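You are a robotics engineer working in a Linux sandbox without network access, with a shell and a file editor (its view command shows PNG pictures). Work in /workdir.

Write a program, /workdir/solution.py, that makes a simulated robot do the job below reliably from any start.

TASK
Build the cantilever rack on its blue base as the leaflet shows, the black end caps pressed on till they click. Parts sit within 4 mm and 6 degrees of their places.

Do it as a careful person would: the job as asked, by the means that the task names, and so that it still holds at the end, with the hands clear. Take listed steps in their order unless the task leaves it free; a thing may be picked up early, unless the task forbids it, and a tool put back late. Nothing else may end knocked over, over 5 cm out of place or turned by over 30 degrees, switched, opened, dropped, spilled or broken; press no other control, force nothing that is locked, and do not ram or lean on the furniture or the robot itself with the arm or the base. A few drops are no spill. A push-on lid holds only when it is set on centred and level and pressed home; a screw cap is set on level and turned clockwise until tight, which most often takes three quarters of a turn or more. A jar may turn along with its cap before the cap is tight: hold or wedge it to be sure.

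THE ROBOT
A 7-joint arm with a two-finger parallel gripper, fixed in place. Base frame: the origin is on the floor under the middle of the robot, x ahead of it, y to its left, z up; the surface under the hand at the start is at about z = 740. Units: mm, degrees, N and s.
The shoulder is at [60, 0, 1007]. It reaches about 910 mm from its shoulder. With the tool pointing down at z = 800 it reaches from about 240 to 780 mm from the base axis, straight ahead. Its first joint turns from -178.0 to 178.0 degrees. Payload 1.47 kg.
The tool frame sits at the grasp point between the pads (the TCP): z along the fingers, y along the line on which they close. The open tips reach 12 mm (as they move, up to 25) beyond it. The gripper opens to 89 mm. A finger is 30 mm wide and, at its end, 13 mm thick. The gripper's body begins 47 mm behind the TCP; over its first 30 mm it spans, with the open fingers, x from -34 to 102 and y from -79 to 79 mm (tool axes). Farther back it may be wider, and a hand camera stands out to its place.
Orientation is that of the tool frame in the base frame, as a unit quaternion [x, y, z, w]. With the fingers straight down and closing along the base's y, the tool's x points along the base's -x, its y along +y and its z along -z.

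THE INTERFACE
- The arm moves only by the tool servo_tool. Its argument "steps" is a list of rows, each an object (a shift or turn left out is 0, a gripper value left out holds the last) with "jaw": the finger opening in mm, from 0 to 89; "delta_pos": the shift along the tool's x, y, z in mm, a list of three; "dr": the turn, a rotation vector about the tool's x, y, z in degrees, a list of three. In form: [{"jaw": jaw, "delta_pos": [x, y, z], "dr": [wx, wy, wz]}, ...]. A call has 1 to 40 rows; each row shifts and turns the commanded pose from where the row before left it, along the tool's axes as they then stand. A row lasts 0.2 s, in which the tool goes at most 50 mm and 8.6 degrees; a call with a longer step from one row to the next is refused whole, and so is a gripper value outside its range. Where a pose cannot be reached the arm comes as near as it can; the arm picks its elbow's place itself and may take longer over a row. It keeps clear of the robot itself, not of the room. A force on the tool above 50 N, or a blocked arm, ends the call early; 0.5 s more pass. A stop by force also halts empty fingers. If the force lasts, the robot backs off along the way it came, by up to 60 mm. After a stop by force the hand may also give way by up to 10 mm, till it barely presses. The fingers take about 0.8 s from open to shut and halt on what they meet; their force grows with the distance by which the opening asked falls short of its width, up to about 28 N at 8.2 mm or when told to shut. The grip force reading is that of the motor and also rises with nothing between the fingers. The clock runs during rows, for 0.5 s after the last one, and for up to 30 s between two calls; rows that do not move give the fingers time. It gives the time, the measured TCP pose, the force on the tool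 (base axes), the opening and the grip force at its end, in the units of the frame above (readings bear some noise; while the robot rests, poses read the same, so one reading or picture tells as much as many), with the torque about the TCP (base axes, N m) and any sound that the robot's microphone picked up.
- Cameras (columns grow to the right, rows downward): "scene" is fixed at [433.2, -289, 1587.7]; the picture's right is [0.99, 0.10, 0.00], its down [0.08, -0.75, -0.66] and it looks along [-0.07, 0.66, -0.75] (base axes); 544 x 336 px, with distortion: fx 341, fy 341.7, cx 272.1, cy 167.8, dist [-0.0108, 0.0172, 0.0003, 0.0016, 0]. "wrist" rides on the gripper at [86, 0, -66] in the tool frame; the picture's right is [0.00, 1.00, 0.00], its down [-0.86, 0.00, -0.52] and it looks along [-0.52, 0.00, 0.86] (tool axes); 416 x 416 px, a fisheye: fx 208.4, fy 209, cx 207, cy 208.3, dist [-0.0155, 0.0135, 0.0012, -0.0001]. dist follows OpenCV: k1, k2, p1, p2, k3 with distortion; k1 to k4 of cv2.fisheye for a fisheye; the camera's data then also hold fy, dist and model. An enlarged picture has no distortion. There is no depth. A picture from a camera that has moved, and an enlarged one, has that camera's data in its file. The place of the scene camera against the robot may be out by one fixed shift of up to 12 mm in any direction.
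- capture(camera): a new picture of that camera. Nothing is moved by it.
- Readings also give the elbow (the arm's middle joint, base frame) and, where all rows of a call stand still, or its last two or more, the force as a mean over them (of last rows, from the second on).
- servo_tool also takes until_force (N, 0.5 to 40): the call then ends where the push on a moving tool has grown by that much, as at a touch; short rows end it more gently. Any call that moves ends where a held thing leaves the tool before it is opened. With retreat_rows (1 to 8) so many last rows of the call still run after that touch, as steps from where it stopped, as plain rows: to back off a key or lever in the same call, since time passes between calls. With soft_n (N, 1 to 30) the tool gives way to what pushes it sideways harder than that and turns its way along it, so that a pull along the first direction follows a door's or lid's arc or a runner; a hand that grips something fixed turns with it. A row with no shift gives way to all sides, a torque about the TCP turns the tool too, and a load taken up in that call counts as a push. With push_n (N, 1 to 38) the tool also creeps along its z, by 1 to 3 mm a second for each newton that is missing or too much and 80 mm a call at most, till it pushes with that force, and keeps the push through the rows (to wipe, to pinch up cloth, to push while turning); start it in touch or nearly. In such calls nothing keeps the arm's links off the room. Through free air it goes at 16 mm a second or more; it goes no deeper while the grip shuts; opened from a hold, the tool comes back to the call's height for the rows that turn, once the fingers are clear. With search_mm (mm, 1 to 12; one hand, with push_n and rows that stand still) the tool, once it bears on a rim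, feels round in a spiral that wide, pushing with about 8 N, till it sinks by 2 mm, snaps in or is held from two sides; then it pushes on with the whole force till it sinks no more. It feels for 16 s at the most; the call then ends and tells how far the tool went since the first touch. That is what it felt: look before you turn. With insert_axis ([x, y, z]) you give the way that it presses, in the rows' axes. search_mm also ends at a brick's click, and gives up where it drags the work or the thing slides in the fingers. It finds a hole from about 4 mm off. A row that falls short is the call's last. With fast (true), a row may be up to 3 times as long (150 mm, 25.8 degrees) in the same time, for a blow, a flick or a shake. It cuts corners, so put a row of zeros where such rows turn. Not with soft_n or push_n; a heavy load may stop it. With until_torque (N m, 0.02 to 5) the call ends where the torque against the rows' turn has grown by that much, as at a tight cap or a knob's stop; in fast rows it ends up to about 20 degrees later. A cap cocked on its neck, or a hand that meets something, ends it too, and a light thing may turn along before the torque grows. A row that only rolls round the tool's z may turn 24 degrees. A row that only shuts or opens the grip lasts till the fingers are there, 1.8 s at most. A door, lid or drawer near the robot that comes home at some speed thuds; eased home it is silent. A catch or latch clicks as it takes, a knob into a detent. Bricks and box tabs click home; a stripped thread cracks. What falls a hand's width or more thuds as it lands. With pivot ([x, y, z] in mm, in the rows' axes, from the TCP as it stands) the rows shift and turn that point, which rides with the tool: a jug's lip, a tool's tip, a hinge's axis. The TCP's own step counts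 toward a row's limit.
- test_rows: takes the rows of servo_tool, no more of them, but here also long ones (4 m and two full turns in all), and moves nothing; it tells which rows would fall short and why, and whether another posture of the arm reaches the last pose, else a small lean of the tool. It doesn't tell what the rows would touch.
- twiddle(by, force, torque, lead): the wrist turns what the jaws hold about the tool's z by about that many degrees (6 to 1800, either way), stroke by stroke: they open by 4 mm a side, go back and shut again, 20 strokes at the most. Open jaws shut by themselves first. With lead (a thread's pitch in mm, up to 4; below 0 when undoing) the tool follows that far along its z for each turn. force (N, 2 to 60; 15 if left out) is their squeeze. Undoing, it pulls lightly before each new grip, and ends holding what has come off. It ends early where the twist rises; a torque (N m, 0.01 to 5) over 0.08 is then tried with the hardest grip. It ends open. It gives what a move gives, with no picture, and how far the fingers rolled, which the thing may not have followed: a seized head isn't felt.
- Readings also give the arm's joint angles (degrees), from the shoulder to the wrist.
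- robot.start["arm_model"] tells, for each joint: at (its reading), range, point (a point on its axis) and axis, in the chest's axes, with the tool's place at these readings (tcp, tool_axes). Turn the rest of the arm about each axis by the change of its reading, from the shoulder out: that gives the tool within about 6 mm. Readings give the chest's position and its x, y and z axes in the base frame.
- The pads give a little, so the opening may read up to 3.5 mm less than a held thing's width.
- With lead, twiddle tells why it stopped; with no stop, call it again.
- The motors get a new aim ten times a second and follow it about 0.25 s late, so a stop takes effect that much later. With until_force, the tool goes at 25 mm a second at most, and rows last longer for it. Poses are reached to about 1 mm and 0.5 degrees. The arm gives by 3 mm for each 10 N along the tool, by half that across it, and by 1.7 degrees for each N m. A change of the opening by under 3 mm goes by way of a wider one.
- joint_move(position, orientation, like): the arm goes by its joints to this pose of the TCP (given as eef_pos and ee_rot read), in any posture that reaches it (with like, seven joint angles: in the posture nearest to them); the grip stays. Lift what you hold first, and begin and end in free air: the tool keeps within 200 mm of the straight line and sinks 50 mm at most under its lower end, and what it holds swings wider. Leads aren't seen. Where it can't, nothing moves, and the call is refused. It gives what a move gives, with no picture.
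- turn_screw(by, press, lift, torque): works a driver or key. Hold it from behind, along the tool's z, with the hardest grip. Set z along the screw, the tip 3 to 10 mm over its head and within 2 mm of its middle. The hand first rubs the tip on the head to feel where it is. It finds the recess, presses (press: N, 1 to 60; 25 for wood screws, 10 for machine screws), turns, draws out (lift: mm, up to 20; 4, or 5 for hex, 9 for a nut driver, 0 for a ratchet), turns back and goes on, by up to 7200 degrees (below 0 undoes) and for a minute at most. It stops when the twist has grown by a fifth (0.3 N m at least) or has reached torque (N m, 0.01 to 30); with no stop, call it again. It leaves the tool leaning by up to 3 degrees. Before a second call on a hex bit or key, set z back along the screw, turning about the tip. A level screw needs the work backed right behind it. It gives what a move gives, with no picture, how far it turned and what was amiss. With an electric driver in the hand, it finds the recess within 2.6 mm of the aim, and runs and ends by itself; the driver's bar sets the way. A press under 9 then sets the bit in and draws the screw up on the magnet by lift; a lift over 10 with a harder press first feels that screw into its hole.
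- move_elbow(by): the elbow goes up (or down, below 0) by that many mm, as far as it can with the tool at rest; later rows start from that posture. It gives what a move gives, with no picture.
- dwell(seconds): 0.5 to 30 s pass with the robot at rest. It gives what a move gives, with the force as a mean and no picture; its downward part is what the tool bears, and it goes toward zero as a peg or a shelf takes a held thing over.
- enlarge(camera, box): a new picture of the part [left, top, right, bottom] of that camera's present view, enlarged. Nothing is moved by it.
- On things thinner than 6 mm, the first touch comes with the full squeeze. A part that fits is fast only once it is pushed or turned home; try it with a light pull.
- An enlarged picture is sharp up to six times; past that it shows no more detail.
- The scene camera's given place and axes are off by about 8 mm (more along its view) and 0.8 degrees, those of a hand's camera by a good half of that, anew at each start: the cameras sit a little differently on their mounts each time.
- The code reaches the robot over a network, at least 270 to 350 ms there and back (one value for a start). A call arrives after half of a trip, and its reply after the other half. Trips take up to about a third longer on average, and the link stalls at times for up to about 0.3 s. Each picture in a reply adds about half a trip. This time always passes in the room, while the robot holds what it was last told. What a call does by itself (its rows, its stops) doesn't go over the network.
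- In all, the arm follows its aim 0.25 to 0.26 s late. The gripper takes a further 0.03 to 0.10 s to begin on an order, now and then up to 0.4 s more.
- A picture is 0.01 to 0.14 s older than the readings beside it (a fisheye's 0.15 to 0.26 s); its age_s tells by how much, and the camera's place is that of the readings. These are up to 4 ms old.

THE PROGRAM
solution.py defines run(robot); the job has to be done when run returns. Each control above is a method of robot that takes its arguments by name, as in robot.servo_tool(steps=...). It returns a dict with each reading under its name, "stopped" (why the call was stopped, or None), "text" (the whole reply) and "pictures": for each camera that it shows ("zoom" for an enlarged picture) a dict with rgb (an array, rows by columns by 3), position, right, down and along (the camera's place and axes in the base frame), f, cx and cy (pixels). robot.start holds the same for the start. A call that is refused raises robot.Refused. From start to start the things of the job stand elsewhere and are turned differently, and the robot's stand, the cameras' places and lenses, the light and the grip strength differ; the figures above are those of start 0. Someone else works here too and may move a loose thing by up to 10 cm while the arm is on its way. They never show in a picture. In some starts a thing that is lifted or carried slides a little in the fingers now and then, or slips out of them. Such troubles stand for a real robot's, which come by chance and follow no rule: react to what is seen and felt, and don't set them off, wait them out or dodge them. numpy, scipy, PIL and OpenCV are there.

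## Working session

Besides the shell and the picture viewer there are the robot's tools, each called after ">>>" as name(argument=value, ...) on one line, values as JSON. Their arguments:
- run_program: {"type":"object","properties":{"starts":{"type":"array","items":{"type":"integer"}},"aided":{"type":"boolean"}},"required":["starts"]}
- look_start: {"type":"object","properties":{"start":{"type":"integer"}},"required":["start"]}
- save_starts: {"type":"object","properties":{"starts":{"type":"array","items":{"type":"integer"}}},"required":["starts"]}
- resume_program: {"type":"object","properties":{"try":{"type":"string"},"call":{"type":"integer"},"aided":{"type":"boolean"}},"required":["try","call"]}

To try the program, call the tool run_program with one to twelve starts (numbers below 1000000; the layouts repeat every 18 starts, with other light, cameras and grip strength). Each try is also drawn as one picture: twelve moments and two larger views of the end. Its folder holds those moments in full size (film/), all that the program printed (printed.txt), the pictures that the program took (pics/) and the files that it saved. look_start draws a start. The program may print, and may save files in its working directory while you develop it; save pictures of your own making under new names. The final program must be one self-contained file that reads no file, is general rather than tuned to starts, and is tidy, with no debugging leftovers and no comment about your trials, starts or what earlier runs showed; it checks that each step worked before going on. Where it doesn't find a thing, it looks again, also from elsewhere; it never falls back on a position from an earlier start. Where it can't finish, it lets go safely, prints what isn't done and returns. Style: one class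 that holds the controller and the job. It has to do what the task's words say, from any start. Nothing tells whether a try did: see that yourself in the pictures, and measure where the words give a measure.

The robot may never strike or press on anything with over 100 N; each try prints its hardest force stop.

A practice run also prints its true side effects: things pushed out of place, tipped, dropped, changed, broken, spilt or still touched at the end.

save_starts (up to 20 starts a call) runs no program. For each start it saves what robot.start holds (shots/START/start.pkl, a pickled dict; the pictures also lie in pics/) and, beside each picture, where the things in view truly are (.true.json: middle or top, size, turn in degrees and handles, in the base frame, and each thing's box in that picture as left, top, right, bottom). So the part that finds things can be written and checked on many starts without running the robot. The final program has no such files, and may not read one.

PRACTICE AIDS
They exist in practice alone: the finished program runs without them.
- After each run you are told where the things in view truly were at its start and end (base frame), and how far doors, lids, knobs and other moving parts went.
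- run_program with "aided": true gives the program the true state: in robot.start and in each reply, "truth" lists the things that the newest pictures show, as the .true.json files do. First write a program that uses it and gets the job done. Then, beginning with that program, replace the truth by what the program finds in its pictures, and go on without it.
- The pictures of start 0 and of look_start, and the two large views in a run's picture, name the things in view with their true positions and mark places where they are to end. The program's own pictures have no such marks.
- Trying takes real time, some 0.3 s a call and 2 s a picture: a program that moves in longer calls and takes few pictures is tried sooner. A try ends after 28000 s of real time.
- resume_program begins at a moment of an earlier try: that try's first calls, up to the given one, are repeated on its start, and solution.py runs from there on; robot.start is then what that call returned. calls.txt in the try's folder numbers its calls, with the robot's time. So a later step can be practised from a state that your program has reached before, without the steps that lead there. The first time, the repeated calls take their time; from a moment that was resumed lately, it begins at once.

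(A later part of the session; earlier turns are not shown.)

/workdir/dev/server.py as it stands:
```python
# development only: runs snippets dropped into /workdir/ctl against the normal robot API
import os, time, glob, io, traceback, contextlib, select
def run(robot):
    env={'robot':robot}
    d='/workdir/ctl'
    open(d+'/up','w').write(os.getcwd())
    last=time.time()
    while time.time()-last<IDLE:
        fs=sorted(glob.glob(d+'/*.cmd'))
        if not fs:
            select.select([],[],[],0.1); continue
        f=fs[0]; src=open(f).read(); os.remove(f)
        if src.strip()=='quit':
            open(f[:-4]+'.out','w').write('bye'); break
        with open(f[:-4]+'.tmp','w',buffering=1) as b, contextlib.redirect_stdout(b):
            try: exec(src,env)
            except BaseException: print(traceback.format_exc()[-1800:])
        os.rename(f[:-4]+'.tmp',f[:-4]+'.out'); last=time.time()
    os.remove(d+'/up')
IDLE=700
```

```bash
cd /workdir; rm -rf ctl dev/x dev/server.py; cat > dev/base.py <<'E'
import numpy as np, pickle, time, cv2
from scipy.spatial.transform import Rotation as Rot
def pose(R=None,p=(0,0,0)):
    T=np.eye(4); T[:3,3]=p
    if R is not None: T[:3,:3]=R
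    return T
def inv(T):
    R=T[:3,:3].T; return pose(R,-R@T[:3,3])
def rv(v): return Rot.from_rotvec(np.radians(v)).as_matrix()
def rz(a): return rv([0,0,a])
def ry(a): return rv([0,a,0])
def rx(a): return rv([a,0,0])
DOWN=np.diag([-1.,1,-1])
def tcp(r): return pose(Rot.from_quat(r['ee_rot']).as_matrix(),r['eef_pos'])
class Dev:
    def __init__(s,robot):
        s.r=robot; s.last=robot.start; s.log=[]; s.pics=[]; s.t0=time.time()
    def note(s,r,tag=''):
        s.last=r; s.log.append({k:v for k,v in r.items() if k not in('pictures','truth')}); return r
    def rows(s,A,B,v=45,w=8):
        dp=B[:3,3]-A[:3,3]; dr=Rot.from_matrix(A[:3,:3].T@B[:3,:3]).as_rotvec()
        n=int(max(1,np.ceil(np.linalg.norm(dp)/v),np.ceil(np.degrees(np.linalg.norm(dr))/w)))
        out=[];R=A[:3,:3]
        for i in range(n):
            out.append({'delta_pos':(R.T@dp/n).tolist(),'dr':np.degrees(dr/n).tolist()}); R=R@Rot.from_rotvec(dr/n).as_matrix()
        return out
    def go(s,B,v=45,w=8,**k):
        t=time.time(); t0=s.last['time']
        r=s.note(s.r.servo_tool(steps=s.rows(tcp(s.last),B,v,w)[:40],**k))
        E=inv(B)@tcp(r)
        print('go',np.round(B[:3,3]),'err',np.round(E[:3,3],1),np.round(Rot.from_matrix(E[:3,:3]).as_rotvec(degrees=True),2),'F',r['force'],r['stopped'],'sim %.1f real %.1f'%(r['time']-t0,time.time()-t),list(r['pictures']))
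        return r
    def jaw(s,j):
        r=s.note(s.r.servo_tool(steps=[{'jaw':j}])); print('jaw',j,r['finger_gap'],r['gripper_force'],r['stopped']); return r
    def shot(s,box=None,cam='wrist',tag=''):
        t=time.time()
        r=s.r.enlarge(camera=cam,box=box) if box is not None else s.r.capture(camera=cam)
        p=dict(r['pictures']['zoom' if box is not None else cam]); p.update(T=tcp(s.last),tag=tag,box=box,cam=cam,gap=s.last['finger_gap'],truth=r.get('truth'))
        s.pics.append(p); s.lastshot=r; return p
    def save(s): pickle.dump((s.pics,s.log),open('data.pkl','wb'))
CAMP=np.array([86,0,-66.]); CAMA=np.array([-0.5175,0,0.8557])
def lookat(p,d,yaw,tilt=0):
    R=rz(yaw)@DOWN@ry(tilt)
    return pose(R,np.array(p)-R@(CAMP+CAMA*d))
E
cat > solution.py <<'E'
import sys; sys.path.insert(0,'/workdir/dev')
from base import *
def run(robot):
    d=Dev(robot)
    print(robot.start['text'])
    r=d.go(pose(DOWN,[300,300,1080])); print(r['text'], r.keys())
    t=time.time(); p=d.shot(); print(time.time()-t, d.lastshot.keys(), d.lastshot['text'])
    for box in ([108,108,308,308],[173,173,243,243],[20,20,120,120],[0,0,416,416],[100,180,300,220],[200,200,220,220]):
        t=time.time(); p=d.shot(box); print(box,time.time()-t, d.lastshot['text'],{k:(v if k!='rgb' else v.shape) for k,v in p.items() if k not in('T','truth')})
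    for yaw,tilt in ((0,0),(-45,0),(45,0),(90,0),(135,0),(45,30),(0,30),(90,-15)):
        d.go(lookat([332,305,762],330,yaw,tilt)); d.shot(tag='base'); d.shot([108,108,308,308],tag='base')
    for tgt,dist in (([243,232,750],170),([124,658,750],170),([50,450,759],170),([207,605,774],170),([462,390,762],220),([494,242,759],170)):
        for yaw,tilt in ((0,0),(45,10),(90,-10)):
            T=lookat(tgt,dist+40,yaw,tilt); d.go(T); d.shot([140,140,276,276],tag=str(tgt))
    d.go(pose(DOWN,[350,250,1050]))
    for j in (89,60,40,20,0):
        d.jaw(j); d.shot(tag='jaw%d'%j); d.shot([108,208,308,408],tag='jaw%d'%j)
    d.save()
E
```

```text
(no output)
```

>>> run_program(starts=[14])

```text
start 14: the program ran to its end; ended at 94 s after 84 calls; force stops 0; side effects: none; picture: runs/004_start14/film.png
truly, at the start (base frame, mm): blue rack base middle [332.0, 305.0, 771.0], turned -44.0 degrees; blue upright middle [545.0, 24.0, 860.0], turned 130.0 degrees; blue upright middle [503.0, -52.0, 860.0], turned 133.0 degrees; orange arm middle [152.0, 504.0, 774.0], turned -179.0 degrees; yellow stop pin middle [494.0, 242.0, 759.0], turned -50.0 degrees; orange arm middle [243.0, 232.0, 750.0], turned 44.0 degrees; yellow stop pin middle [673.0, 106.0, 759.0], turned 100.0 degrees; orange arm middle [276.0, 461.0, 755.0], turned 117.0 degrees; yellow stop pin middle [647.0, 463.0, 759.0], turned -18.0 degrees; orange arm middle [207.0, 605.0, 774.0], turned -44.0 degrees; yellow stop pin middle [750.0, 375.0, 759.0], turned -28.0 degrees; orange arm middle [124.0, 658.0, 750.0], turned 106.0 degrees; yellow stop pin middle [420.0, 36.0, 759.0], turned 5.0 degrees; orange arm middle [50.0, 450.0, 759.0], turned 1.0 degrees; yellow stop pin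 middle [346.0, 117.0, 759.0], turned -37.0 degrees; green back tie middle [462.0, 390.0, 762.0], turned -29.0 degrees
truly, at the end (base frame, mm): blue rack base middle [332.0, 305.0, 771.0], turned -44.0 degrees; blue upright middle [545.0, 24.0, 860.0], turned 130.0 degrees; blue upright middle [503.0, -52.0, 860.0], turned 133.0 degrees; orange arm middle [152.0, 504.0, 774.0], turned -179.0 degrees; yellow stop pin middle [494.0, 242.0, 759.0], turned -50.0 degrees; orange arm middle [243.0, 232.0, 750.0], turned 44.0 degrees; yellow stop pin middle [673.0, 106.0, 759.0], turned 100.0 degrees; orange arm middle [276.0, 461.0, 755.0], turned 117.0 degrees; yellow stop pin middle [647.0, 463.0, 759.0], turned -18.0 degrees; orange arm middle [207.0, 605.0, 774.0], turned -44.0 degrees; yellow stop pin middle [750.0, 375.0, 759.0], turned -28.0 degrees; orange arm middle [124.0, 658.0, 750.0], turned 106.0 degrees; yellow stop pin middle [420.0, 36.0, 759.0], turned 5.0 degrees; orange arm middle [50.0, 450.0, 759.0], turned 1.0 degrees; yellow stop pin middle [346.0, 117.0, 759.0], turned -37.0 degrees; green back tie middle [462.0, 390.0, 762.0], turned -29.0 degrees
0.17 32.25] F [0.8, -0.2, 0.0] None sim 2.2 real 1.0 []
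go [357. 330. 992.] err [-0.7 -0.6  0.6] [0.47 0.23 0.29] F [0.7, -0.2, 0.3] None sim 3.8 real 1.8 []
go [367. 305. 992.] err [0.6 0.2 1.3] [ 0.03  0.13 -0.11] F [0.7, 0.0, 0.1] None sim 3.0 real 1.2 []
go [332. 167. 949.] err [-3.7 -1.3 -0.5] [-0.42  0.85  3.  ] F [-0.2, 0.1, -0.1] None sim 4.3 real 2.1 []
go [220. 232. 864.] err [-2.1  1.9 -0.2] [ 0.46 -0.23  0.23] F [-1.0, 0.7, 1.3] None sim 4.2 real 1.5 []
go [241. 230. 866.] err [ 1.1 -0.1  0.1] [-0.37 -0.35 -0.24] F [-0.6, -0.4, 0.7] None sim 2.5 real 1.4 []
go [243. 190. 858.] err [-0.5 -0.8 -0.9] [0.09 0.18 0.07] F [0.2, -0.5, 0.0] None sim 2.7 real 1.2 []
go [101. 658. 864.] err [ -63.1 -212.8    3.4] [ -3.28  -3.4  -40.87] F [-0.3, 0.4, -0.6] None sim 3.2 real 1.5 []
go [122. 656. 866.] err [ 116.5 -179.3   26.2] [ -2.23 -14.13   3.82] F [-0.7, -0.2, 0.3] None sim 1.5 real 0.6 []
go [124. 616. 858.] err [167.8 -40.6 -31.9] [ 4.1  4.7 48.8] F [0.0, -0.1, 0.3] None sim 1.5 real 0.8 []
go [ 27. 450. 873.] err [-134.6   -4.6   11.2] [ -3.39  -3.28 -39.9 ] F [-0.2, 0.3, -0.3] None sim 1.5 real 0.7 []
go [ 48. 448. 875.] err [-78.  -81.9  -0.2] [ -2.28 -14.23   4.91] F [-0.1, -0.7, 0.0] None sim 1.5 real 0.7 []
go [ 50. 408. 867.] err [ 0.3 -0.   0.7] [-0.24 -0.15  0.02] F [0.0, 0.1, 0.5] None sim 2.7 real 1.5 []
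go [184. 605. 888.] err [ 1.6  2.3 -2.1] [0.34 0.23 0.23] F [0.3, -0.2, 0.5] None sim 3.9 real 1.9 []
go [205. 603. 890.] err [-0.2 -1.5 -0.5] [-0.11 -0.38 -0.32] F [0.4, -0.5, -0.1] None sim 2.5 real 1.0 []
go [207. 563. 882.] err [-0.7  0.5  1.3] [ 0.48  0.1  -0.12] F [0.2, 0.0, -0.3] None sim 2.8 real 1.3 []
go [413. 390. 918.] err [ 0.1  1.5 -0. ] [0.   0.23 0.  ] F [-0.6, 0.0, 0.2] None sim 3.7 real 1.6 []
go [447. 375. 925.] err [ 1.1 -1.8  2.1] [-0.18 -0.01  0.14] F [0.3, 0.0, 0.1] None sim 2.6 real 1.0 []
go [462. 315. 908.] err [-15.    2.7  -0.2] [0.03 4.29 9.69] F [-0.4, 0.9, 0.5] None sim 3.4 real 2.1 []
go [471. 242. 873.] err [ 0.  -1.6 -1.1] [-0.11  0.34  0.  ] F [-0.1, -0.2, 0.0] None sim 4.4 real 1.7 []
go [492. 240. 875.] err [ 0.5 -0.1  0.3] [ 0.29 -0.19 -0.07] F [0.1, 0.2, -1.0] None sim 2.5 real 1.2 []
go [494. 200. 867.] err [-17.5   1.6  -1.7] [-0.06  7.95 19.88] F [-0.4, 0.3, 0.4] None sim 2.3 real 1.1 []
go [ 350.  250. 1050.] err [-1.   0.6  2.2] [ 0.   -0.46 -0.11] F [-0.2, -0.1, 0.4] None sim 3.1 real 1.2 []
jaw 89 89.0 0.0 None
jaw 60 60.0 0.0 None
jaw 40 39.8 0.1 None
jaw 20 19.8 0.0 None
jaw 0 0.0 22.6 None
```

```bash
cd /workdir; sed -n 11,45p runs/004*/printed.txt | cut -c1-420; cat > dev/mont.py <<'E'
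import cv2,numpy as np
def mont(ims,cols,fn,size=416,labels=None):
    o=[]
    for k,i in enumerate(ims):
        h,w=i.shape[:2]; s=size/max(h,w); j=np.zeros((size,size,3),np.uint8); i=cv2.resize(i,None,fx=s,fy=s,interpolation=cv2.INTER_AREA if s<1 else cv2.INTER_CUBIC)[:size,:size]; j[:i.shape[0],:i.shape[1]]=i
        cv2.putText(j,str(labels[k] if labels is not None else k),(4,16),0,.55,(255,0,255),2); o.append(j)
    while len(o)%cols: o.append(o[0]*0)
    cv2.imwrite(fn,np.vstack([np.hstack(o[i:i+cols]) for i in range(0,len(o),cols)])[...,::-1])
E
python3 -c "
import sys,pickle;sys.path.insert(0,'dev');from mont import *
P,L=pickle.load(open('runs/004_start14/data.pkl','rb'))
ids=[0,1,2,3,4,8,23,24,25,32,35,38,41,42,45,46,47,48,49,50]
mont([P[i]['rgb'] for i in ids],5,'/tmp/a.png',380,ids)
for l in L[:22]: print(l['eef_pos'],l['joint angles'],l['text'].split('\n')[-1][:150] if 'chest' not in l['text'].split('\n')[-1] else '')
"
```

```text
chest axes: [[1.0, -0.0002, 0.0], [0.0002, 1.0, 0.0], [0.0, 0.0, 1.0]]
go [ 300.  300. 1080.] err [ 1.3 -1.9  2.1] [ 0.   -0.23  0.11] F [0.4, 0.8, 0.2] None sim 1.5 real 0.8 []
time: 1.5
eef_pos: [298.7, 298.1, 1077.9]
ee_rot: [0.001, 1.0, 0.0, 0.002]
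force: [0.4, 0.8, 0.2]
moment: [0.01, -0.01, 0.0]
finger_gap: 89.0
gripper_force: 0.1
joint angles: [36.7, -19.4, 12.2, 117.8, 3.9, 81.1, -132.4]
elbow: [15.6, -21.8, 1302.2]
joints allow a turn about the tool's z of: [340.0, -50.0]
chest position: [0.1, -0.1, 1007.0]
chest axes: [[1.0, 0.0, -0.0001], [0.0, 1.0, -0.0001], [0.0001, 0.0001, 1.0]] dict_keys(['stopped', 'text', 'time', 'eef_pos', 'ee_rot', 'force', 'moment', 'finger_gap', 'gripper_force', 'joint angles', 'elbow', "joints allow a turn about the tool's z of", 'chest position', 'chest axes', 'pictures'])
1.7213199138641357 dict_keys(['stopped', 'text', 'taken', 'pictures']) taken
[108, 108, 308, 308] 1.3811030387878418 1.74 times; it has an f, cx and cy of its own {'position': array([ 211.6,  298. , 1144.7]), 'right': array([ 2.e-04,  1.e+00, -6.e-04]), 'down': array([8.555e-01, 1.000e-04, 5.179e-01]), 'along': array([ 5.179e-01, -6.000e-04, -8.555e-01]), 'f': 362.7, 'cx': 205.3, 'cy': 208.6, 'age_s': 0.236, 'rgb': (416, 416, 3), 'tag': '', 'box': [108, 108, 308, 308], 'cam': 'wrist', 'gap': 
[173, 173, 243, 243] 1.1839630603790283 5.82 times; it has an f, cx and cy of its own {'position': array([ 211.7,  298. , 1144.6]), 'right': array([ 2.e-04,  1.e+00, -7.e-04]), 'down': array([8.555e-01, 3.000e-04, 5.178e-01]), 'along': array([ 5.178e-01, -7.000e-04, -8.555e-01]), 'f': 1213.3, 'cx': 201.8, 'cy': 209.7, 'age_s': 0.218, 'rgb': (416, 416, 3), 'tag': '', 'box': [173, 173, 243, 243], 'cam': 'wrist', 'gap':
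[20, 20, 120, 120] 1.2299525737762451 1.20 times; it has an f, cx and cy of its own {'position': array([ 211.7,  298. , 1144.6]), 'right': array([ 2.e-04,  1.e+00, -8.e-04]), 'down': array([8.555e-01, 3.000e-04, 5.179e-01]), 'along': array([ 5.179e-01, -7.000e-04, -8.555e-01]), 'f': 249.5, 'cx': 534.8, 'cy': 534.8, 'age_s': 0.222, 'rgb': (416, 416, 3), 'tag': '', 'box': [20, 20, 120, 120], 'cam': 'wrist', 'gap': 89.0
[0, 0, 416, 416] 1.275282382965088 0.47 times; it has an f, cx and cy of its own {'position': array([ 211.7,  298. , 1144.6]), 'right': array([ 2.e-04,  1.e+00, -7.e-04]), 'down': array([8.555e-01, 2.000e-04, 5.179e-01]), 'along': array([ 5.179e-01, -7.000e-04, -8.555e-01]), 'f': 97.0, 'cx': 207.8, 'cy': 207.8, 'age_s': 0.227, 'rgb': (416, 416, 3), 'tag': '', 'box': [0, 0, 416, 416], 'cam': 'wrist', 'gap': 89.0}
[100, 180, 300, 220] 1.2082278728485107 1.90 times; it has an f, cx and cy of its own {'position': array([ 211.7,  298. , 1144.6]), 'right': array([ 2.e-04,  1.e+00, -7.e-04]), 'down': array([8.555e-01, 3.000e-04, 5.179e-01]), 'along': array([ 5.179e-01, -7.000e-04, -8.555e-01]), 'f': 395.1, 'cx': 224.9, 'cy': 225.3, 'age_s': 0.232, 'rgb': (416, 416, 3), 'tag': '', 'box': [100, 180, 300, 220], 'cam': 'wrist', 'gap': 
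[200, 200, 220, 220] 1.0945827960968018 7.45 times; it has an f, cx and cy of its own {'position': array([ 211.7,  298. , 1144.6]), 'right': array([ 2.e-04,  1.e+00, -7.e-04]), 'down': array([8.555e-01, 2.000e-04, 5.179e-01]), 'along': array([ 5.179e-01, -7.000e-04, -8.555e-01]), 'f': 1551.9, 'cx': 185.6, 'cy': 195.2, 'age_s': 0.223, 'rgb': (416, 416, 3), 'tag': '', 'box': [200, 200, 220, 220], 'cam': 'wrist', 'gap':
go [247. 305. 978.] err [-0.6  2.5 -2. ] [ 0.11 -0.11  0.  ] F [-0.4, 0.1, 0.5] None sim 4.7 real 0.7 []
go [272. 365. 978.] err [-1.3 -0.3 -1.2] [0.24 0.27 0.18] F [-0.3, 0.4, 0.4] None sim 3.0 real 1.0 []
go [272. 245. 978.] err [-0.1 -0.1  0.8] [-0.17 -0.19 -0.39] F [1.6, -0.1, -0.5] None sim 4.2 real 1.7 []
go [332. 220. 978.] err [-1.4  0.5  1.6] [-0.49 -0.32 -0.16] F [0.4, 0.6, -0.3] None sim 2.9 real 1.1 []
go [392. 245. 978.] err [-19.3  43.1  -0.8] [-0.2  -0.17 32.25] F [0.8, -0.2, 0.0] None sim 2.2 real 1.0 []
go [357. 330. 992.] err [-0.7 -0.6  0.6] [0.47 0.23 0.29] F [0.7, -0.2, 0.3] None sim 3.8 real 1.8 []
go [367. 305. 992.] err [0.6 0.2 1.3] [ 0.03  0.13 -0.11] F [0.7, 0.0, 0.1] None sim 3.0 real 1.2 []
go [332. 167. 949.] err [-3.7 -1.3 -0.5] [-0.42  0.85  3.  ] F [-0.2, 0.1, -0.1] None sim 4.3 real 2.1 []
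go [220. 232. 864.] err [-2.1  1.9 -0.2] [ 0.46 -0.23  0.23] F [-1.0, 0.7, 1.3] None sim 4.2 real 1.5 []
go [241. 230. 866.] err [ 1.1 -0.1  0.1] [-0.37 -0.35 -0.24] F [-0.6, -0.4, 0.7] None sim 2.5 real 1.4 []
go [243. 190. 858.] err [-0.5 -0.8 -0.9] [0.09 0.18 0.07] F [0.2, -0.5, 0.0] None sim 2.7 real 1.2 []
go [101. 658. 864.] err [ -63.1 -212.8    3.4] [ -3.28  -3.4  -40.87] F [-0.3, 0.4, -0.6] None sim 3.2 real 1.5 []
go [122. 656. 866.] err [ 116.5 -179.3   26.2] [ -2.23 -14.13   3.82] F [-0.7, -0.2, 0.3] None sim 1.5 real 0.6 []
go [124. 616. 858.] err [167.8 -40.6 -31.9] [ 4.1  4.7 48.8] F [0.0, -0.1, 0.3] None sim 1.5 real 0.8 []
[298.7, 298.1, 1077.9] [36.7, -19.4, 12.2, 117.8, 3.9, 81.1, -132.4] 
[247.8, 307.5, 980.4] [40.0, -22.6, 16.5, 136.1, 6.8, 65.9, -127.4] 
[272.8, 363.8, 979.6] [33.5, -10.4, 24.5, 125.0, 5.1, 64.8, -79.4] 
[272.2, 245.0, 977.6] [51.2, -29.4, -1.9, 142.6, -0.8, 66.6, -175.5] 
[331.5, 221.6, 976.8] [135.5, -82.7, -56.0, 131.5, -60.2, 109.1, -175.7] 
[347.8, 228.2, 979.2] [171.4, -115.7, -32.0, 124.6, -80.2, 151.0, -175.2] 
[357.2, 329.4, 990.9] [175.7, -64.6, -82.5, 81.2, -45.2, 124.2, -136.0] 
[365.6, 305.2, 990.9] [153.0, -65.2, -79.4, 97.0, -34.2, 103.7, -100.9] 
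[333.3, 170.6, 950.5] [129.8, -115.7, -48.0, 143.7, -71.0, 120.9, -175.6] 
[222.4, 233.9, 863.9] [130.3, -78.8, -67.2, 155.1, -64.8, 89.6, -72.4] 
[240.5, 229.3, 866.0] [137.5, -85.0, -70.6, 145.3, -62.3, 101.2, -119.2] 
[243.8, 190.3, 859.0] [111.3, -101.4, -68.5, 164.3, -73.4, 97.0, -174.2] 
[164.4, 445.2, 860.3] [175.5, -42.9, -91.4, 128.8, -54.5, 58.8, -105.5] 
[164.6, 445.1, 860.3] [175.4, -42.9, -91.3, 128.9, -54.5, 58.8, -105.5] 
[164.6, 445.1, 860.3] [175.4, -42.9, -91.3, 128.9, -54.5, 58.8, -105.5] 
[161.9, 445.4, 861.5] [175.7, -40.0, -92.0, 129.2, -52.0, 56.8, -105.6] 
[160.4, 444.6, 861.6] [175.5, -39.9, -91.7, 129.4, -51.9, 56.8, -105.4] 
[50.0, 407.8, 866.3] [172.6, -46.4, -78.5, 142.9, -61.1, 54.9, -135.1] 
[182.7, 607.3, 889.8] [115.3, 46.0, -54.0, 81.7, 37.9, 71.8, -122.1] 
[206.4, 602.3, 890.4] [99.1, 48.1, -41.3, 68.0, 33.1, 83.7, -166.1] 
[206.5, 563.8, 880.9] [28.6, 30.7, 52.5, 107.1, -30.5, 46.8, -175.2] 
[413.4, 391.5, 918.5] [13.7, 16.8, 37.6, 107.8, -11.7, 59.4, -123.9] 
```

View /tmp/a.png

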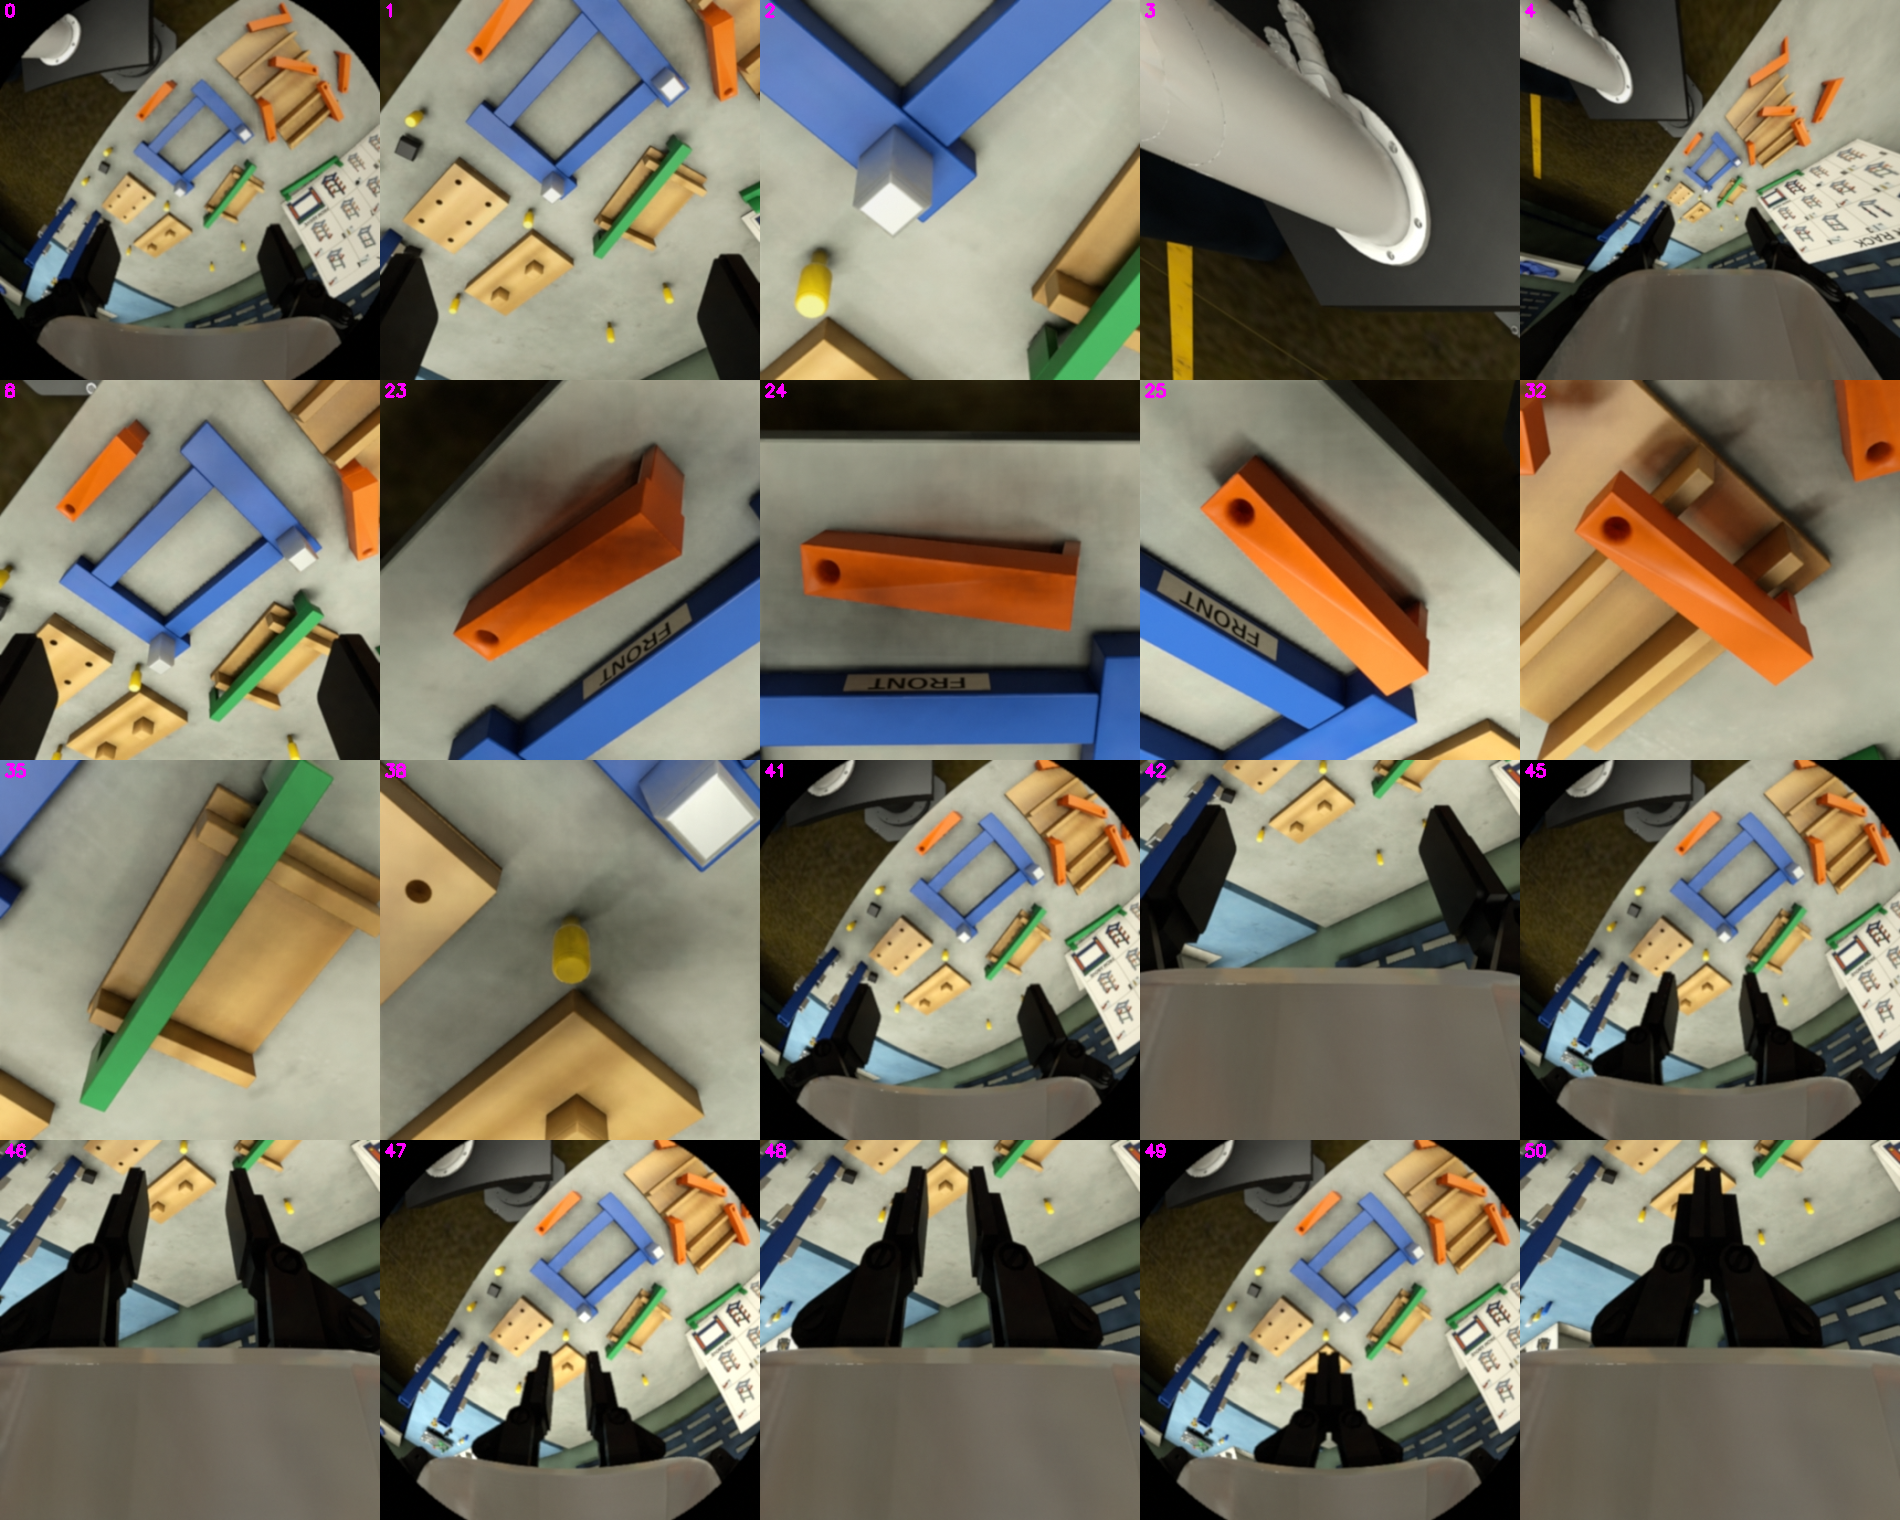

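```bash
cd /workdir; cat > /tmp/t.py <<'E'
import sys,pickle;sys.path.insert(0,'dev');from base import *
np.set_printoptions(suppress=True,precision=3,linewidth=170)
P,L=pickle.load(open('runs/004_start14/data.pkl','rb'))
S=pickle.load(open('shots/14/start.pkl','rb')); m=S['arm_model']
def fk(q,m,ch):
    T=np.eye(4)
    for a,p,x,q0 in zip(q,m['point'],m['axis'],m['at']):
        x=np.array(x)/np.linalg.norm(x);R=rv(x*(a-q0)); T=T@pose(R,np.array(p)-R@p)
    return pose(None,ch)@T@pose(np.array(m['tool_axes']).T,m['tcp'])
for l in L[::3]:
    E=inv(fk(l['joint angles'],m,[0,0,1007]))@tcp(l); print(E[:3,3],Rot.from_matrix(E[:3,:3]).as_rotvec(degrees=True),l['chest position'])
for p in P[::7]:
    C=pose(np.array([p['right'],p['down'],p['along']]).T,p['position']); X=inv(p['T'])@C; print(X[:3,3],X[:3,2],X[:3,0])
for s in (0,5,11,14):
    S=pickle.load(open(f'shots/{s}/start.pkl','rb')); m=S['arm_model']
    T=np.eye(4);o=[]
    for p,x,q0 in zip(m['point'],m['axis'],m['at']):
        x=np.array(x)/np.linalg.norm(x); o.append(np.r_[(T@np.r_[p,1])[:3],T[:3,:3]@x].round(2)); R=rv(-x*q0); T=T@pose(R,np.array(p)-R@p)
    if s==0: print(np.array(o))
    print(fk([0]*7,m,[0,0,0])[:3].ravel(),S['chest position'])
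for s in range(18):
    S=pickle.load(open(f'shots/{s}/start.pkl','rb')); w=S['pictures']['wrist']; C=pose(np.array([w['right'],w['down'],w['along']]).T,w['position']); X=inv(tcp(S))@C
    print(s,S['eef_pos'],S['joint angles'],S['chest position'],X[:3,3].round(1),X[:3,2],w['f'],S['pictures']['scene']['position'])
print([l['text'] for l in L if 'fell' in l['text'] or 'short' in l['text']][:1])
print(L[12]['text'])
E
python3 /tmp/t.py
```

```text
[-0.337  0.074 -0.044] [-0.027 -0.029  0.146] [0.1, -0.1, 1007.0]
[-0.056 -0.188  0.126] [ 0.051 -0.022 -0.029] [0.2, -0.3, 1007.0]
[-0.377 -0.239  0.392] [0.054 0.054 0.049] [-0.0, -0.1, 1007.0]
[-0.044  0.152  0.022] [-0.033 -0.027  0.092] [-0.0, -0.1, 1007.0]
[0.71  0.312 0.16 ] [ 0.079 -0.067 -0.026] [-0.0, -0.1, 1007.0]
[ 0.11  -0.152 -0.07 ] [-0.058  0.037 -0.022] [-0.0, -0.1, 1007.0]
[-0.057 -0.128  0.315] [0.066 0.02  0.017] [-0.0, -0.1, 1007.0]
[ 0.168 -0.127  0.345] [-0.026  0.069  0.039] [-0.0, -0.1, 1007.0]
[ 0.092 -0.104  0.436] [ 0.029  0.087 -0.024] [-0.0, -0.1, 1007.0]
[0.04  0.236 0.034] [-0.06  -0.167 -0.044] [-0.0, -0.1, 1007.0]
[0.222 0.501 0.137] [ 0.063 -0.088  0.027] [-0.0, -0.1, 1007.0]
[ 87.132  -0.275 -67.049] [-0.515  0.001  0.857] [0.002 1.    0.001]
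[ 86.668  -0.432 -66.173] [-0.516  0.001  0.857] [ 0.     1.    -0.001]
[ 86.414   1.519 -67.881] [-0.508 -0.009  0.861] [-0.005  1.     0.008]
[ 86.632   0.493 -67.164] [-0.513 -0.002  0.859] [-0.002  1.     0.001]
[ 86.815   0.405 -66.544] [-0.518 -0.002  0.855] [-0.001  1.     0.002]
[ 85.867  -0.3   -66.557] [-0.514 -0.002  0.858] [-0.001  1.     0.001]
[ 86.939  -0.41  -66.447] [-0.518  0.     0.856] [ 0.  1. -0.]
[ 86.834  -0.48  -66.347] [-0.518  0.001  0.856] [ 0.001  1.    -0.   ]
[[ 60.     0.     0.     0.     0.     1.  ]
 [ 60.     0.     0.     0.     1.     0.  ]
 [ 59.99  -0.05 293.03  -0.    -0.     1.  ]
 [112.54   0.01 293.     0.     1.     0.  ]
 [ 35.08  -0.06 635.5   -0.    -0.     1.  ]
 [ 35.08  -0.06 635.5    0.     1.     0.  ]
 [-40.84  -0.   732.49  -0.    -0.     1.  ]]
[ -1.      0.     -0.    -40.846  -0.     -1.     -0.     -0.111  -0.     -0.      1.    882.294] [-0.0, 0.1, 1007.0]
[ -1.      0.     -0.    -41.002  -0.     -1.     -0.     -0.129  -0.     -0.      1.    882.245] [-0.3, -0.1, 1007.0]
[ -1.     -0.     -0.    -41.247   0.     -1.      0.      0.045  -0.      0.      1.    882.178] [-0.0, 0.0, 1007.0]
[ -1.     -0.      0.    -40.996   0.     -1.      0.      0.024   0.      0.      1.    882.27 ] [-0.0, -0.1, 1007.0]
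0 [96.2, 352.6, 1067.7] [83.4, -24.2, 0.6, 123.9, 0.2, 80.3, -96.1] [-0.0, 0.1, 1007.0] [ 86.8  -0.3 -66.3] [-0.517 -0.001  0.856] 208.4 [ 433.2 -289.  1587.7]
1 [442.2, -137.1, 1011.5] [-104.0, -45.1, 63.5, 121.0, 39.5, 84.7, 126.4] [0.1, -0.1, 1007.0] [ 85.9   0.4 -66.4] [-0.516  0.002  0.856] 208.4 [ -90.4  698.5 1662.8]
2 [443.8, 243.9, 1013.0] [33.1, -4.3, -0.6, 114.2, -0.1, 70.2, -147.5] [-0.1, 0.1, 1007.2] [ 87.    0.6 -66.5] [-0.517 -0.     0.856] 208.4 [-652.7  909.4 1585. ]
3 [369.7, 129.1, 1080.5] [69.0, -35.2, -33.2, 123.7, -18.4, 87.0, -138.2] [0.1, 0.1, 1007.1] [ 86.3   0.3 -65.8] [-0.516  0.     0.856] 208.4 [ 937.7  257.6 1436.3]
4 [19.9, 375.2, 1054.1] [96.2, -19.8, -0.1, 122.5, 0.0, 77.3, -83.9] [-0.0, -0.1, 1006.8] [ 87.1   0.5 -66.5] [-0.518 -0.     0.856] 208.4 [ 920.8   34.7 1510.7]
5 [230.9, 288.2, 996.7] [59.7, -27.5, -0.3, 138.0, -0.2, 69.5, -120.6] [-0.3, -0.1, 1007.0] [ 86.5   0.  -66.4] [-0.517  0.001  0.856] 208.4 [ 900.3 -126.6 1426.6]
6 [258.7, 426.4, 1047.5] [63.9, -1.8, 1.1, 105.7, 0.0, 76.1, -115.0] [-0.0, -0.1, 1007.1] [ 86.7   0.4 -66.4] [-0.517 -0.001  0.856] 208.4 [ 442.6 -736.5 1681. ]
7 [280.7, 248.7, 1025.9] [47.5, -28.6, 0.7, 134.1, 0.4, 74.5, -132.0] [-0.3, 0.1, 1007.0] [ 85.5  -0.3 -66.2] [-0.516  0.001  0.857] 208.4 [ 290.9  945.8 1665.8]
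8 [459.2, 49.8, 1081.1] [86.0, -36.9, -57.1, 111.7, -30.3, 90.4, -145.3] [-0.1, 0.1, 1007.1] [ 86.2  -0.8 -66.4] [-0.516 -0.     0.857] 208.4 [-232.1  902.1 1756.3]
9 [445.9, -124.9, 1055.6] [-101.9, -42.7, 60.2, 114.7, 36.0, 90.0, 130.1] [-0.1, -0.1, 1007.1] [ 86.5   0.6 -66.7] [-0.516 -0.     0.857] 208.4 [-261.6  430.7 1601. ]
10 [322.8, 305.9, 1000.5] [48.3, -13.9, 1.0, 125.9, 0.3, 67.9, -130.9] [-0.1, 0.1, 1007.0] [ 86.6   0.5 -66.3] [-0.518 -0.001  0.856] 208.4 [ 724.5 -489.4 1888.9]
11 [392.8, -208.9, 1060.4] [-40.0, -16.9, 6.8, 118.7, 2.0, 78.0, 146.1] [-0.0, 0.0, 1007.0] [ 86.3   0.6 -66.3] [-0.517  0.     0.856] 208.4 [ 129.6  503.1 1400.8]
12 [162.0, 490.3, 1074.0] [77.7, 4.3, 0.5, 94.2, 0.0, 81.4, -101.8] [-0.1, 0.0, 1006.9] [ 86.1  -0.5 -66.2] [-0.517 -0.     0.856] 208.4 [-482.2  247.3 1578.9]
13 [361.9, 44.4, 1089.0] [71.8, -49.4, -38.3, 125.1, -28.4, 96.5, -138.9] [-0.1, -0.1, 1007.1] [ 86.   -0.1 -66.1] [-0.519 -0.001  0.855] 208.4 [1056.7  176.  1487.5]
14 [455.3, 279.4, 998.4] [30.6, 1.6, 4.7, 109.8, -0.1, 68.5, -144.6] [-0.0, -0.1, 1007.0] [ 87.3  -0.1 -66.4] [-0.518 -0.001  0.856] 208.4 [-408.   498.5 1531.9]
15 [456.5, -76.6, 1035.7] [-42.6, -16.7, 27.8, 120.7, 8.0, 74.3, 162.1] [0.0, -0.0, 1007.0] [ 86.3   0.6 -66.3] [-0.517  0.001  0.856] 208.4 [ -275.6 -1186.1  1575.2]
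16 [318.7, 308.0, 1038.0] [48.5, -14.9, 1.2, 120.7, 0.3, 74.2, -130.4] [0.1, -0.0, 1007.1] [ 86.8  -0.2 -66.8] [-0.517  0.     0.856] 208.4 [-401.6  233.1 1705.3]
17 [465.0, 258.0, 1037.4] [30.5, 0.2, 2.1, 105.1, 0.0, 74.7, -147.5] [-0.1, -0.2, 1007.1] [ 85.9   0.5 -66. ] [-0.517 -0.002  0.856] 208.4 [ -70.4  667.7 1586.4]
["time: 18.5\neef_pos: [347.8, 228.2, 979.2]\nee_rot: [0.781, -0.624, -0.002, 0.001]\nforce: [0.8, -0.2, 0.0]\nmoment: [0.04, 0.02, -0.01]\nfinger_gap: 89.0\ngripper_force: 0.1\njoint angles: [171.4, -115.7, -32.0, 124.6, -80.2, 151.0, -175.2]\nelbow: [343.2, -14.3, 921.5]\nout of reach, approached as far as the arm can: row 2 (row 2: joint 2, 7 at its end (1 is at the shoulder); short by 4.0 mm and 2.0 degrees)\njoints allow a turn about the tool's z of: [360.0, 0.0]\nchest position: [-0.0, -0.1, 1007.0]\nchest axes: [[1.0, 0.0001, 0.0], [-0.0001, 1.0, 0.0], [0.0, 0.0, 1.0]]"]
time: 42.2
eef_pos: [164.4, 445.2, 860.3]
ee_rot: [-0.349, 0.936, 0.028, 0.029]
force: [-0.3, 0.4, -0.6]
moment: [0.03, -0.02, 0.01]
finger_gap: 89.0
gripper_force: 0.1
joint angles: [175.5, -42.9, -91.4, 128.8, -54.5, 58.8, -105.5]
elbow: [264.7, 38.4, 1218.9]
out of reach, approached as far as the arm can: row 7 (row 7: joint 1 at its end (1 is at the shoulder); short by 18.0 mm and 3.0 degrees)
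joints allow a turn about the tool's z of: [280.0, -70.0]
chest position: [-0.0, -0.1, 1007.0]
chest axes: [[1.0, 0.0, 0.0], [0.0, 1.0, 0.0], [0.0, 0.0, 1.0]]
```

```bash
cd /workdir; cat >> dev/base.py <<'E'

JP=np.array([[60,0,1007],[60,0,1007],[60,0,1300],[112.5,0,1300],[35,0,1642.5],[35,0,1642.5],[-41,0,1739.5]],float)
JA=np.array([[0,0,1],[0,1,0],[0,0,1],[0,1,0],[0,0,1],[0,1,0],[0,0,1]],float)
HOME=pose(np.diag([-1.,-1,1]),[-41,0,1889.25])
LO=np.array([-175,-116,-175,-3,-175,-95,-175.]); HI=np.array([175,118,175,181,175,178,175.])
def fkn(q):
    q=np.radians(np.atleast_2d(q)); n=len(q); R=np.tile(np.eye(3),(n,1,1)); t=np.zeros((n,3)); P=[];A=[]
    for j in range(7):
        c,s=np.cos(q[:,j]),np.sin(q[:,j]); J=np.zeros((n,3,3))
        if j%2==0: J[:,0,0]=c;J[:,0,1]=-s;J[:,1,0]=s;J[:,1,1]=c;J[:,2,2]=1
        else: J[:,0,0]=c;J[:,0,2]=s;J[:,2,0]=-s;J[:,2,2]=c;J[:,1,1]=1
        p=R@JP[j]+t; P.append(p); A.append(R@JA[j]); R=R@J; t=p-R@JP[j]
    T=np.tile(np.eye(4),(n,1,1)); T[:,:3,:3]=R@HOME[:3,:3]; T[:,:3,3]=R@HOME[:3,3]+t
    return T,np.stack(P,1),np.stack(A,1)
def ik(T,q=None,it=60):
    if q is None:
        az=np.degrees(np.arctan2(T[1,3],T[0,3]-60)); yaw=np.degrees(np.arctan2(T[1,0],T[0,0]))
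        q=np.array([az,0,0,110,0,70,np.clip((az-yaw+180)%360-180,-160,160)])
    q=np.array(q,float)
    for i in range(it):
        F,P,A=fkn(q);F=F[0]
        e=np.r_[T[:3,3]-F[:3,3],200*Rot.from_matrix(T[:3,:3]@F[:3,:3].T).as_rotvec()]
        J=np.hstack([np.cross(A[0],F[:3,3]-P[0]),200*A[0]]).T; J[:,2]*=0.2
        d=J.T@np.linalg.solve(J@J.T+100*np.eye(6),e); d[2]*=.2; d=np.degrees(d); d*=min(1,20/max(abs(d).max(),1e-9))
        q=np.clip(q+d,LO+3,HI-3)
    return q,np.linalg.norm(e)
def jm(s,T,q=None):
    q,e=ik(T,q); t=time.time(); t0=s.last['time']
    if e>1: print('no ik',T[:3,3],e); return None
    try: r=s.note(s.r.joint_move(position=T[:3,3].tolist(),orientation=Rot.from_matrix(T[:3,:3]).as_quat().tolist(),like=q.tolist()))
    except s.r.Refused as x: print('refused',x); return None
    E=inv(T)@tcp(r)
    if s.verb: print('jm',np.round(T[:3,3]),'err',np.round(E[:3,3],1),'dq',np.round(r['joint angles']-q).tolist(),r['stopped'],'sim %.1f real %.1f'%(r['time']-t0,time.time()-t))
    return r
Dev.jm=jm; Dev.verb=True
def still(s,n=1): return s.note(s.r.servo_tool(steps=[{}]*n))
Dev.still=still
def view(s,p,d,yaw,tilt,half,tag='',hop=None):
    T=lookat(p,d,yaw,tilt)
    if s.jm(T) is None: return
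    s.note(s.r.dwell(seconds=0.6))
    for h in np.atleast_1d(half): s.shot([207-int(h),208-int(h),207+int(h),208+int(h)],tag=tag)
Dev.view=view
E
cat > solution.py <<'E'
import sys; sys.path.insert(0,'/workdir/dev')
from base import *
def run(robot):
    d=Dev(robot); np.set_printoptions(suppress=True,precision=2,linewidth=170)
    T=pose(rz(200)@DOWN,[350,300,1080]); d.jm(T)
    def pr(tag): E=inv(T)@tcp(d.last); print(tag,d.last['time'],E[:3,3],Rot.from_matrix(E[:3,:3]).as_rotvec(degrees=True),d.last['force'])
    pr('jm')
    for i in range(4): d.note(robot.dwell(seconds=.5)); pr('dwell')
    for i in range(4): d.still(); pr('still')
    for i in range(6): d.note(robot.servo_tool(steps=[{'delta_pos':[.3,0,0]}])); pr('x.3')
    for i in range(4): d.note(robot.servo_tool(steps=[{'delta_pos':[0,-1,0]}])); pr('y-1')
    for k in range(3):
        T=pose(rz(200+20*k)@DOWN,[300+40*k,350-50*k,1050]); d.go(T); pr('go')
        for i in range(3): d.note(robot.dwell(seconds=.5)); pr('dwell')
        for i in range(4): d.go(T)
        d.note(robot.dwell(seconds=1)); pr('dwell')
    for yaw,tilt in ((225,0),(160,0),(290,0),(110,10),(340,10),(225,30),(225,-20),(130,-20),(310,30)):
        d.view([332,305,762],370,yaw,tilt,90,'base')
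    d.verb=False
    for tag,tgt,dist,h in (('spig',[437,287,780],170,50),('arm',[124,658,750],200,65),('arms',[50,450,759],200,65),('tie',[462,390,762],230,100),('pin',[647,463,759],170,35),('cap',[378,122,748],170,50)):
        az=np.degrees(np.arctan2(tgt[1],tgt[0]-60))+180
        for yaw,tilt in ((0,-15),(70,-15),(-70,-15),(140,-15),(-140,-15),(0,25)):
            d.view(tgt,dist,az+yaw,tilt,h,tag)
    d.jm(pose(rz(180)@DOWN,[400,150,1120]))
    for yaw,tilt in ((180,25),(180,-10),(130,-15),(230,-15),(90,-15),(270,-15),(40,-15),(320,-15)):
        d.view([524,-14,900],370,yaw,tilt,[75,35],'up')
    d.save()
E
```

```text
(no output)
```

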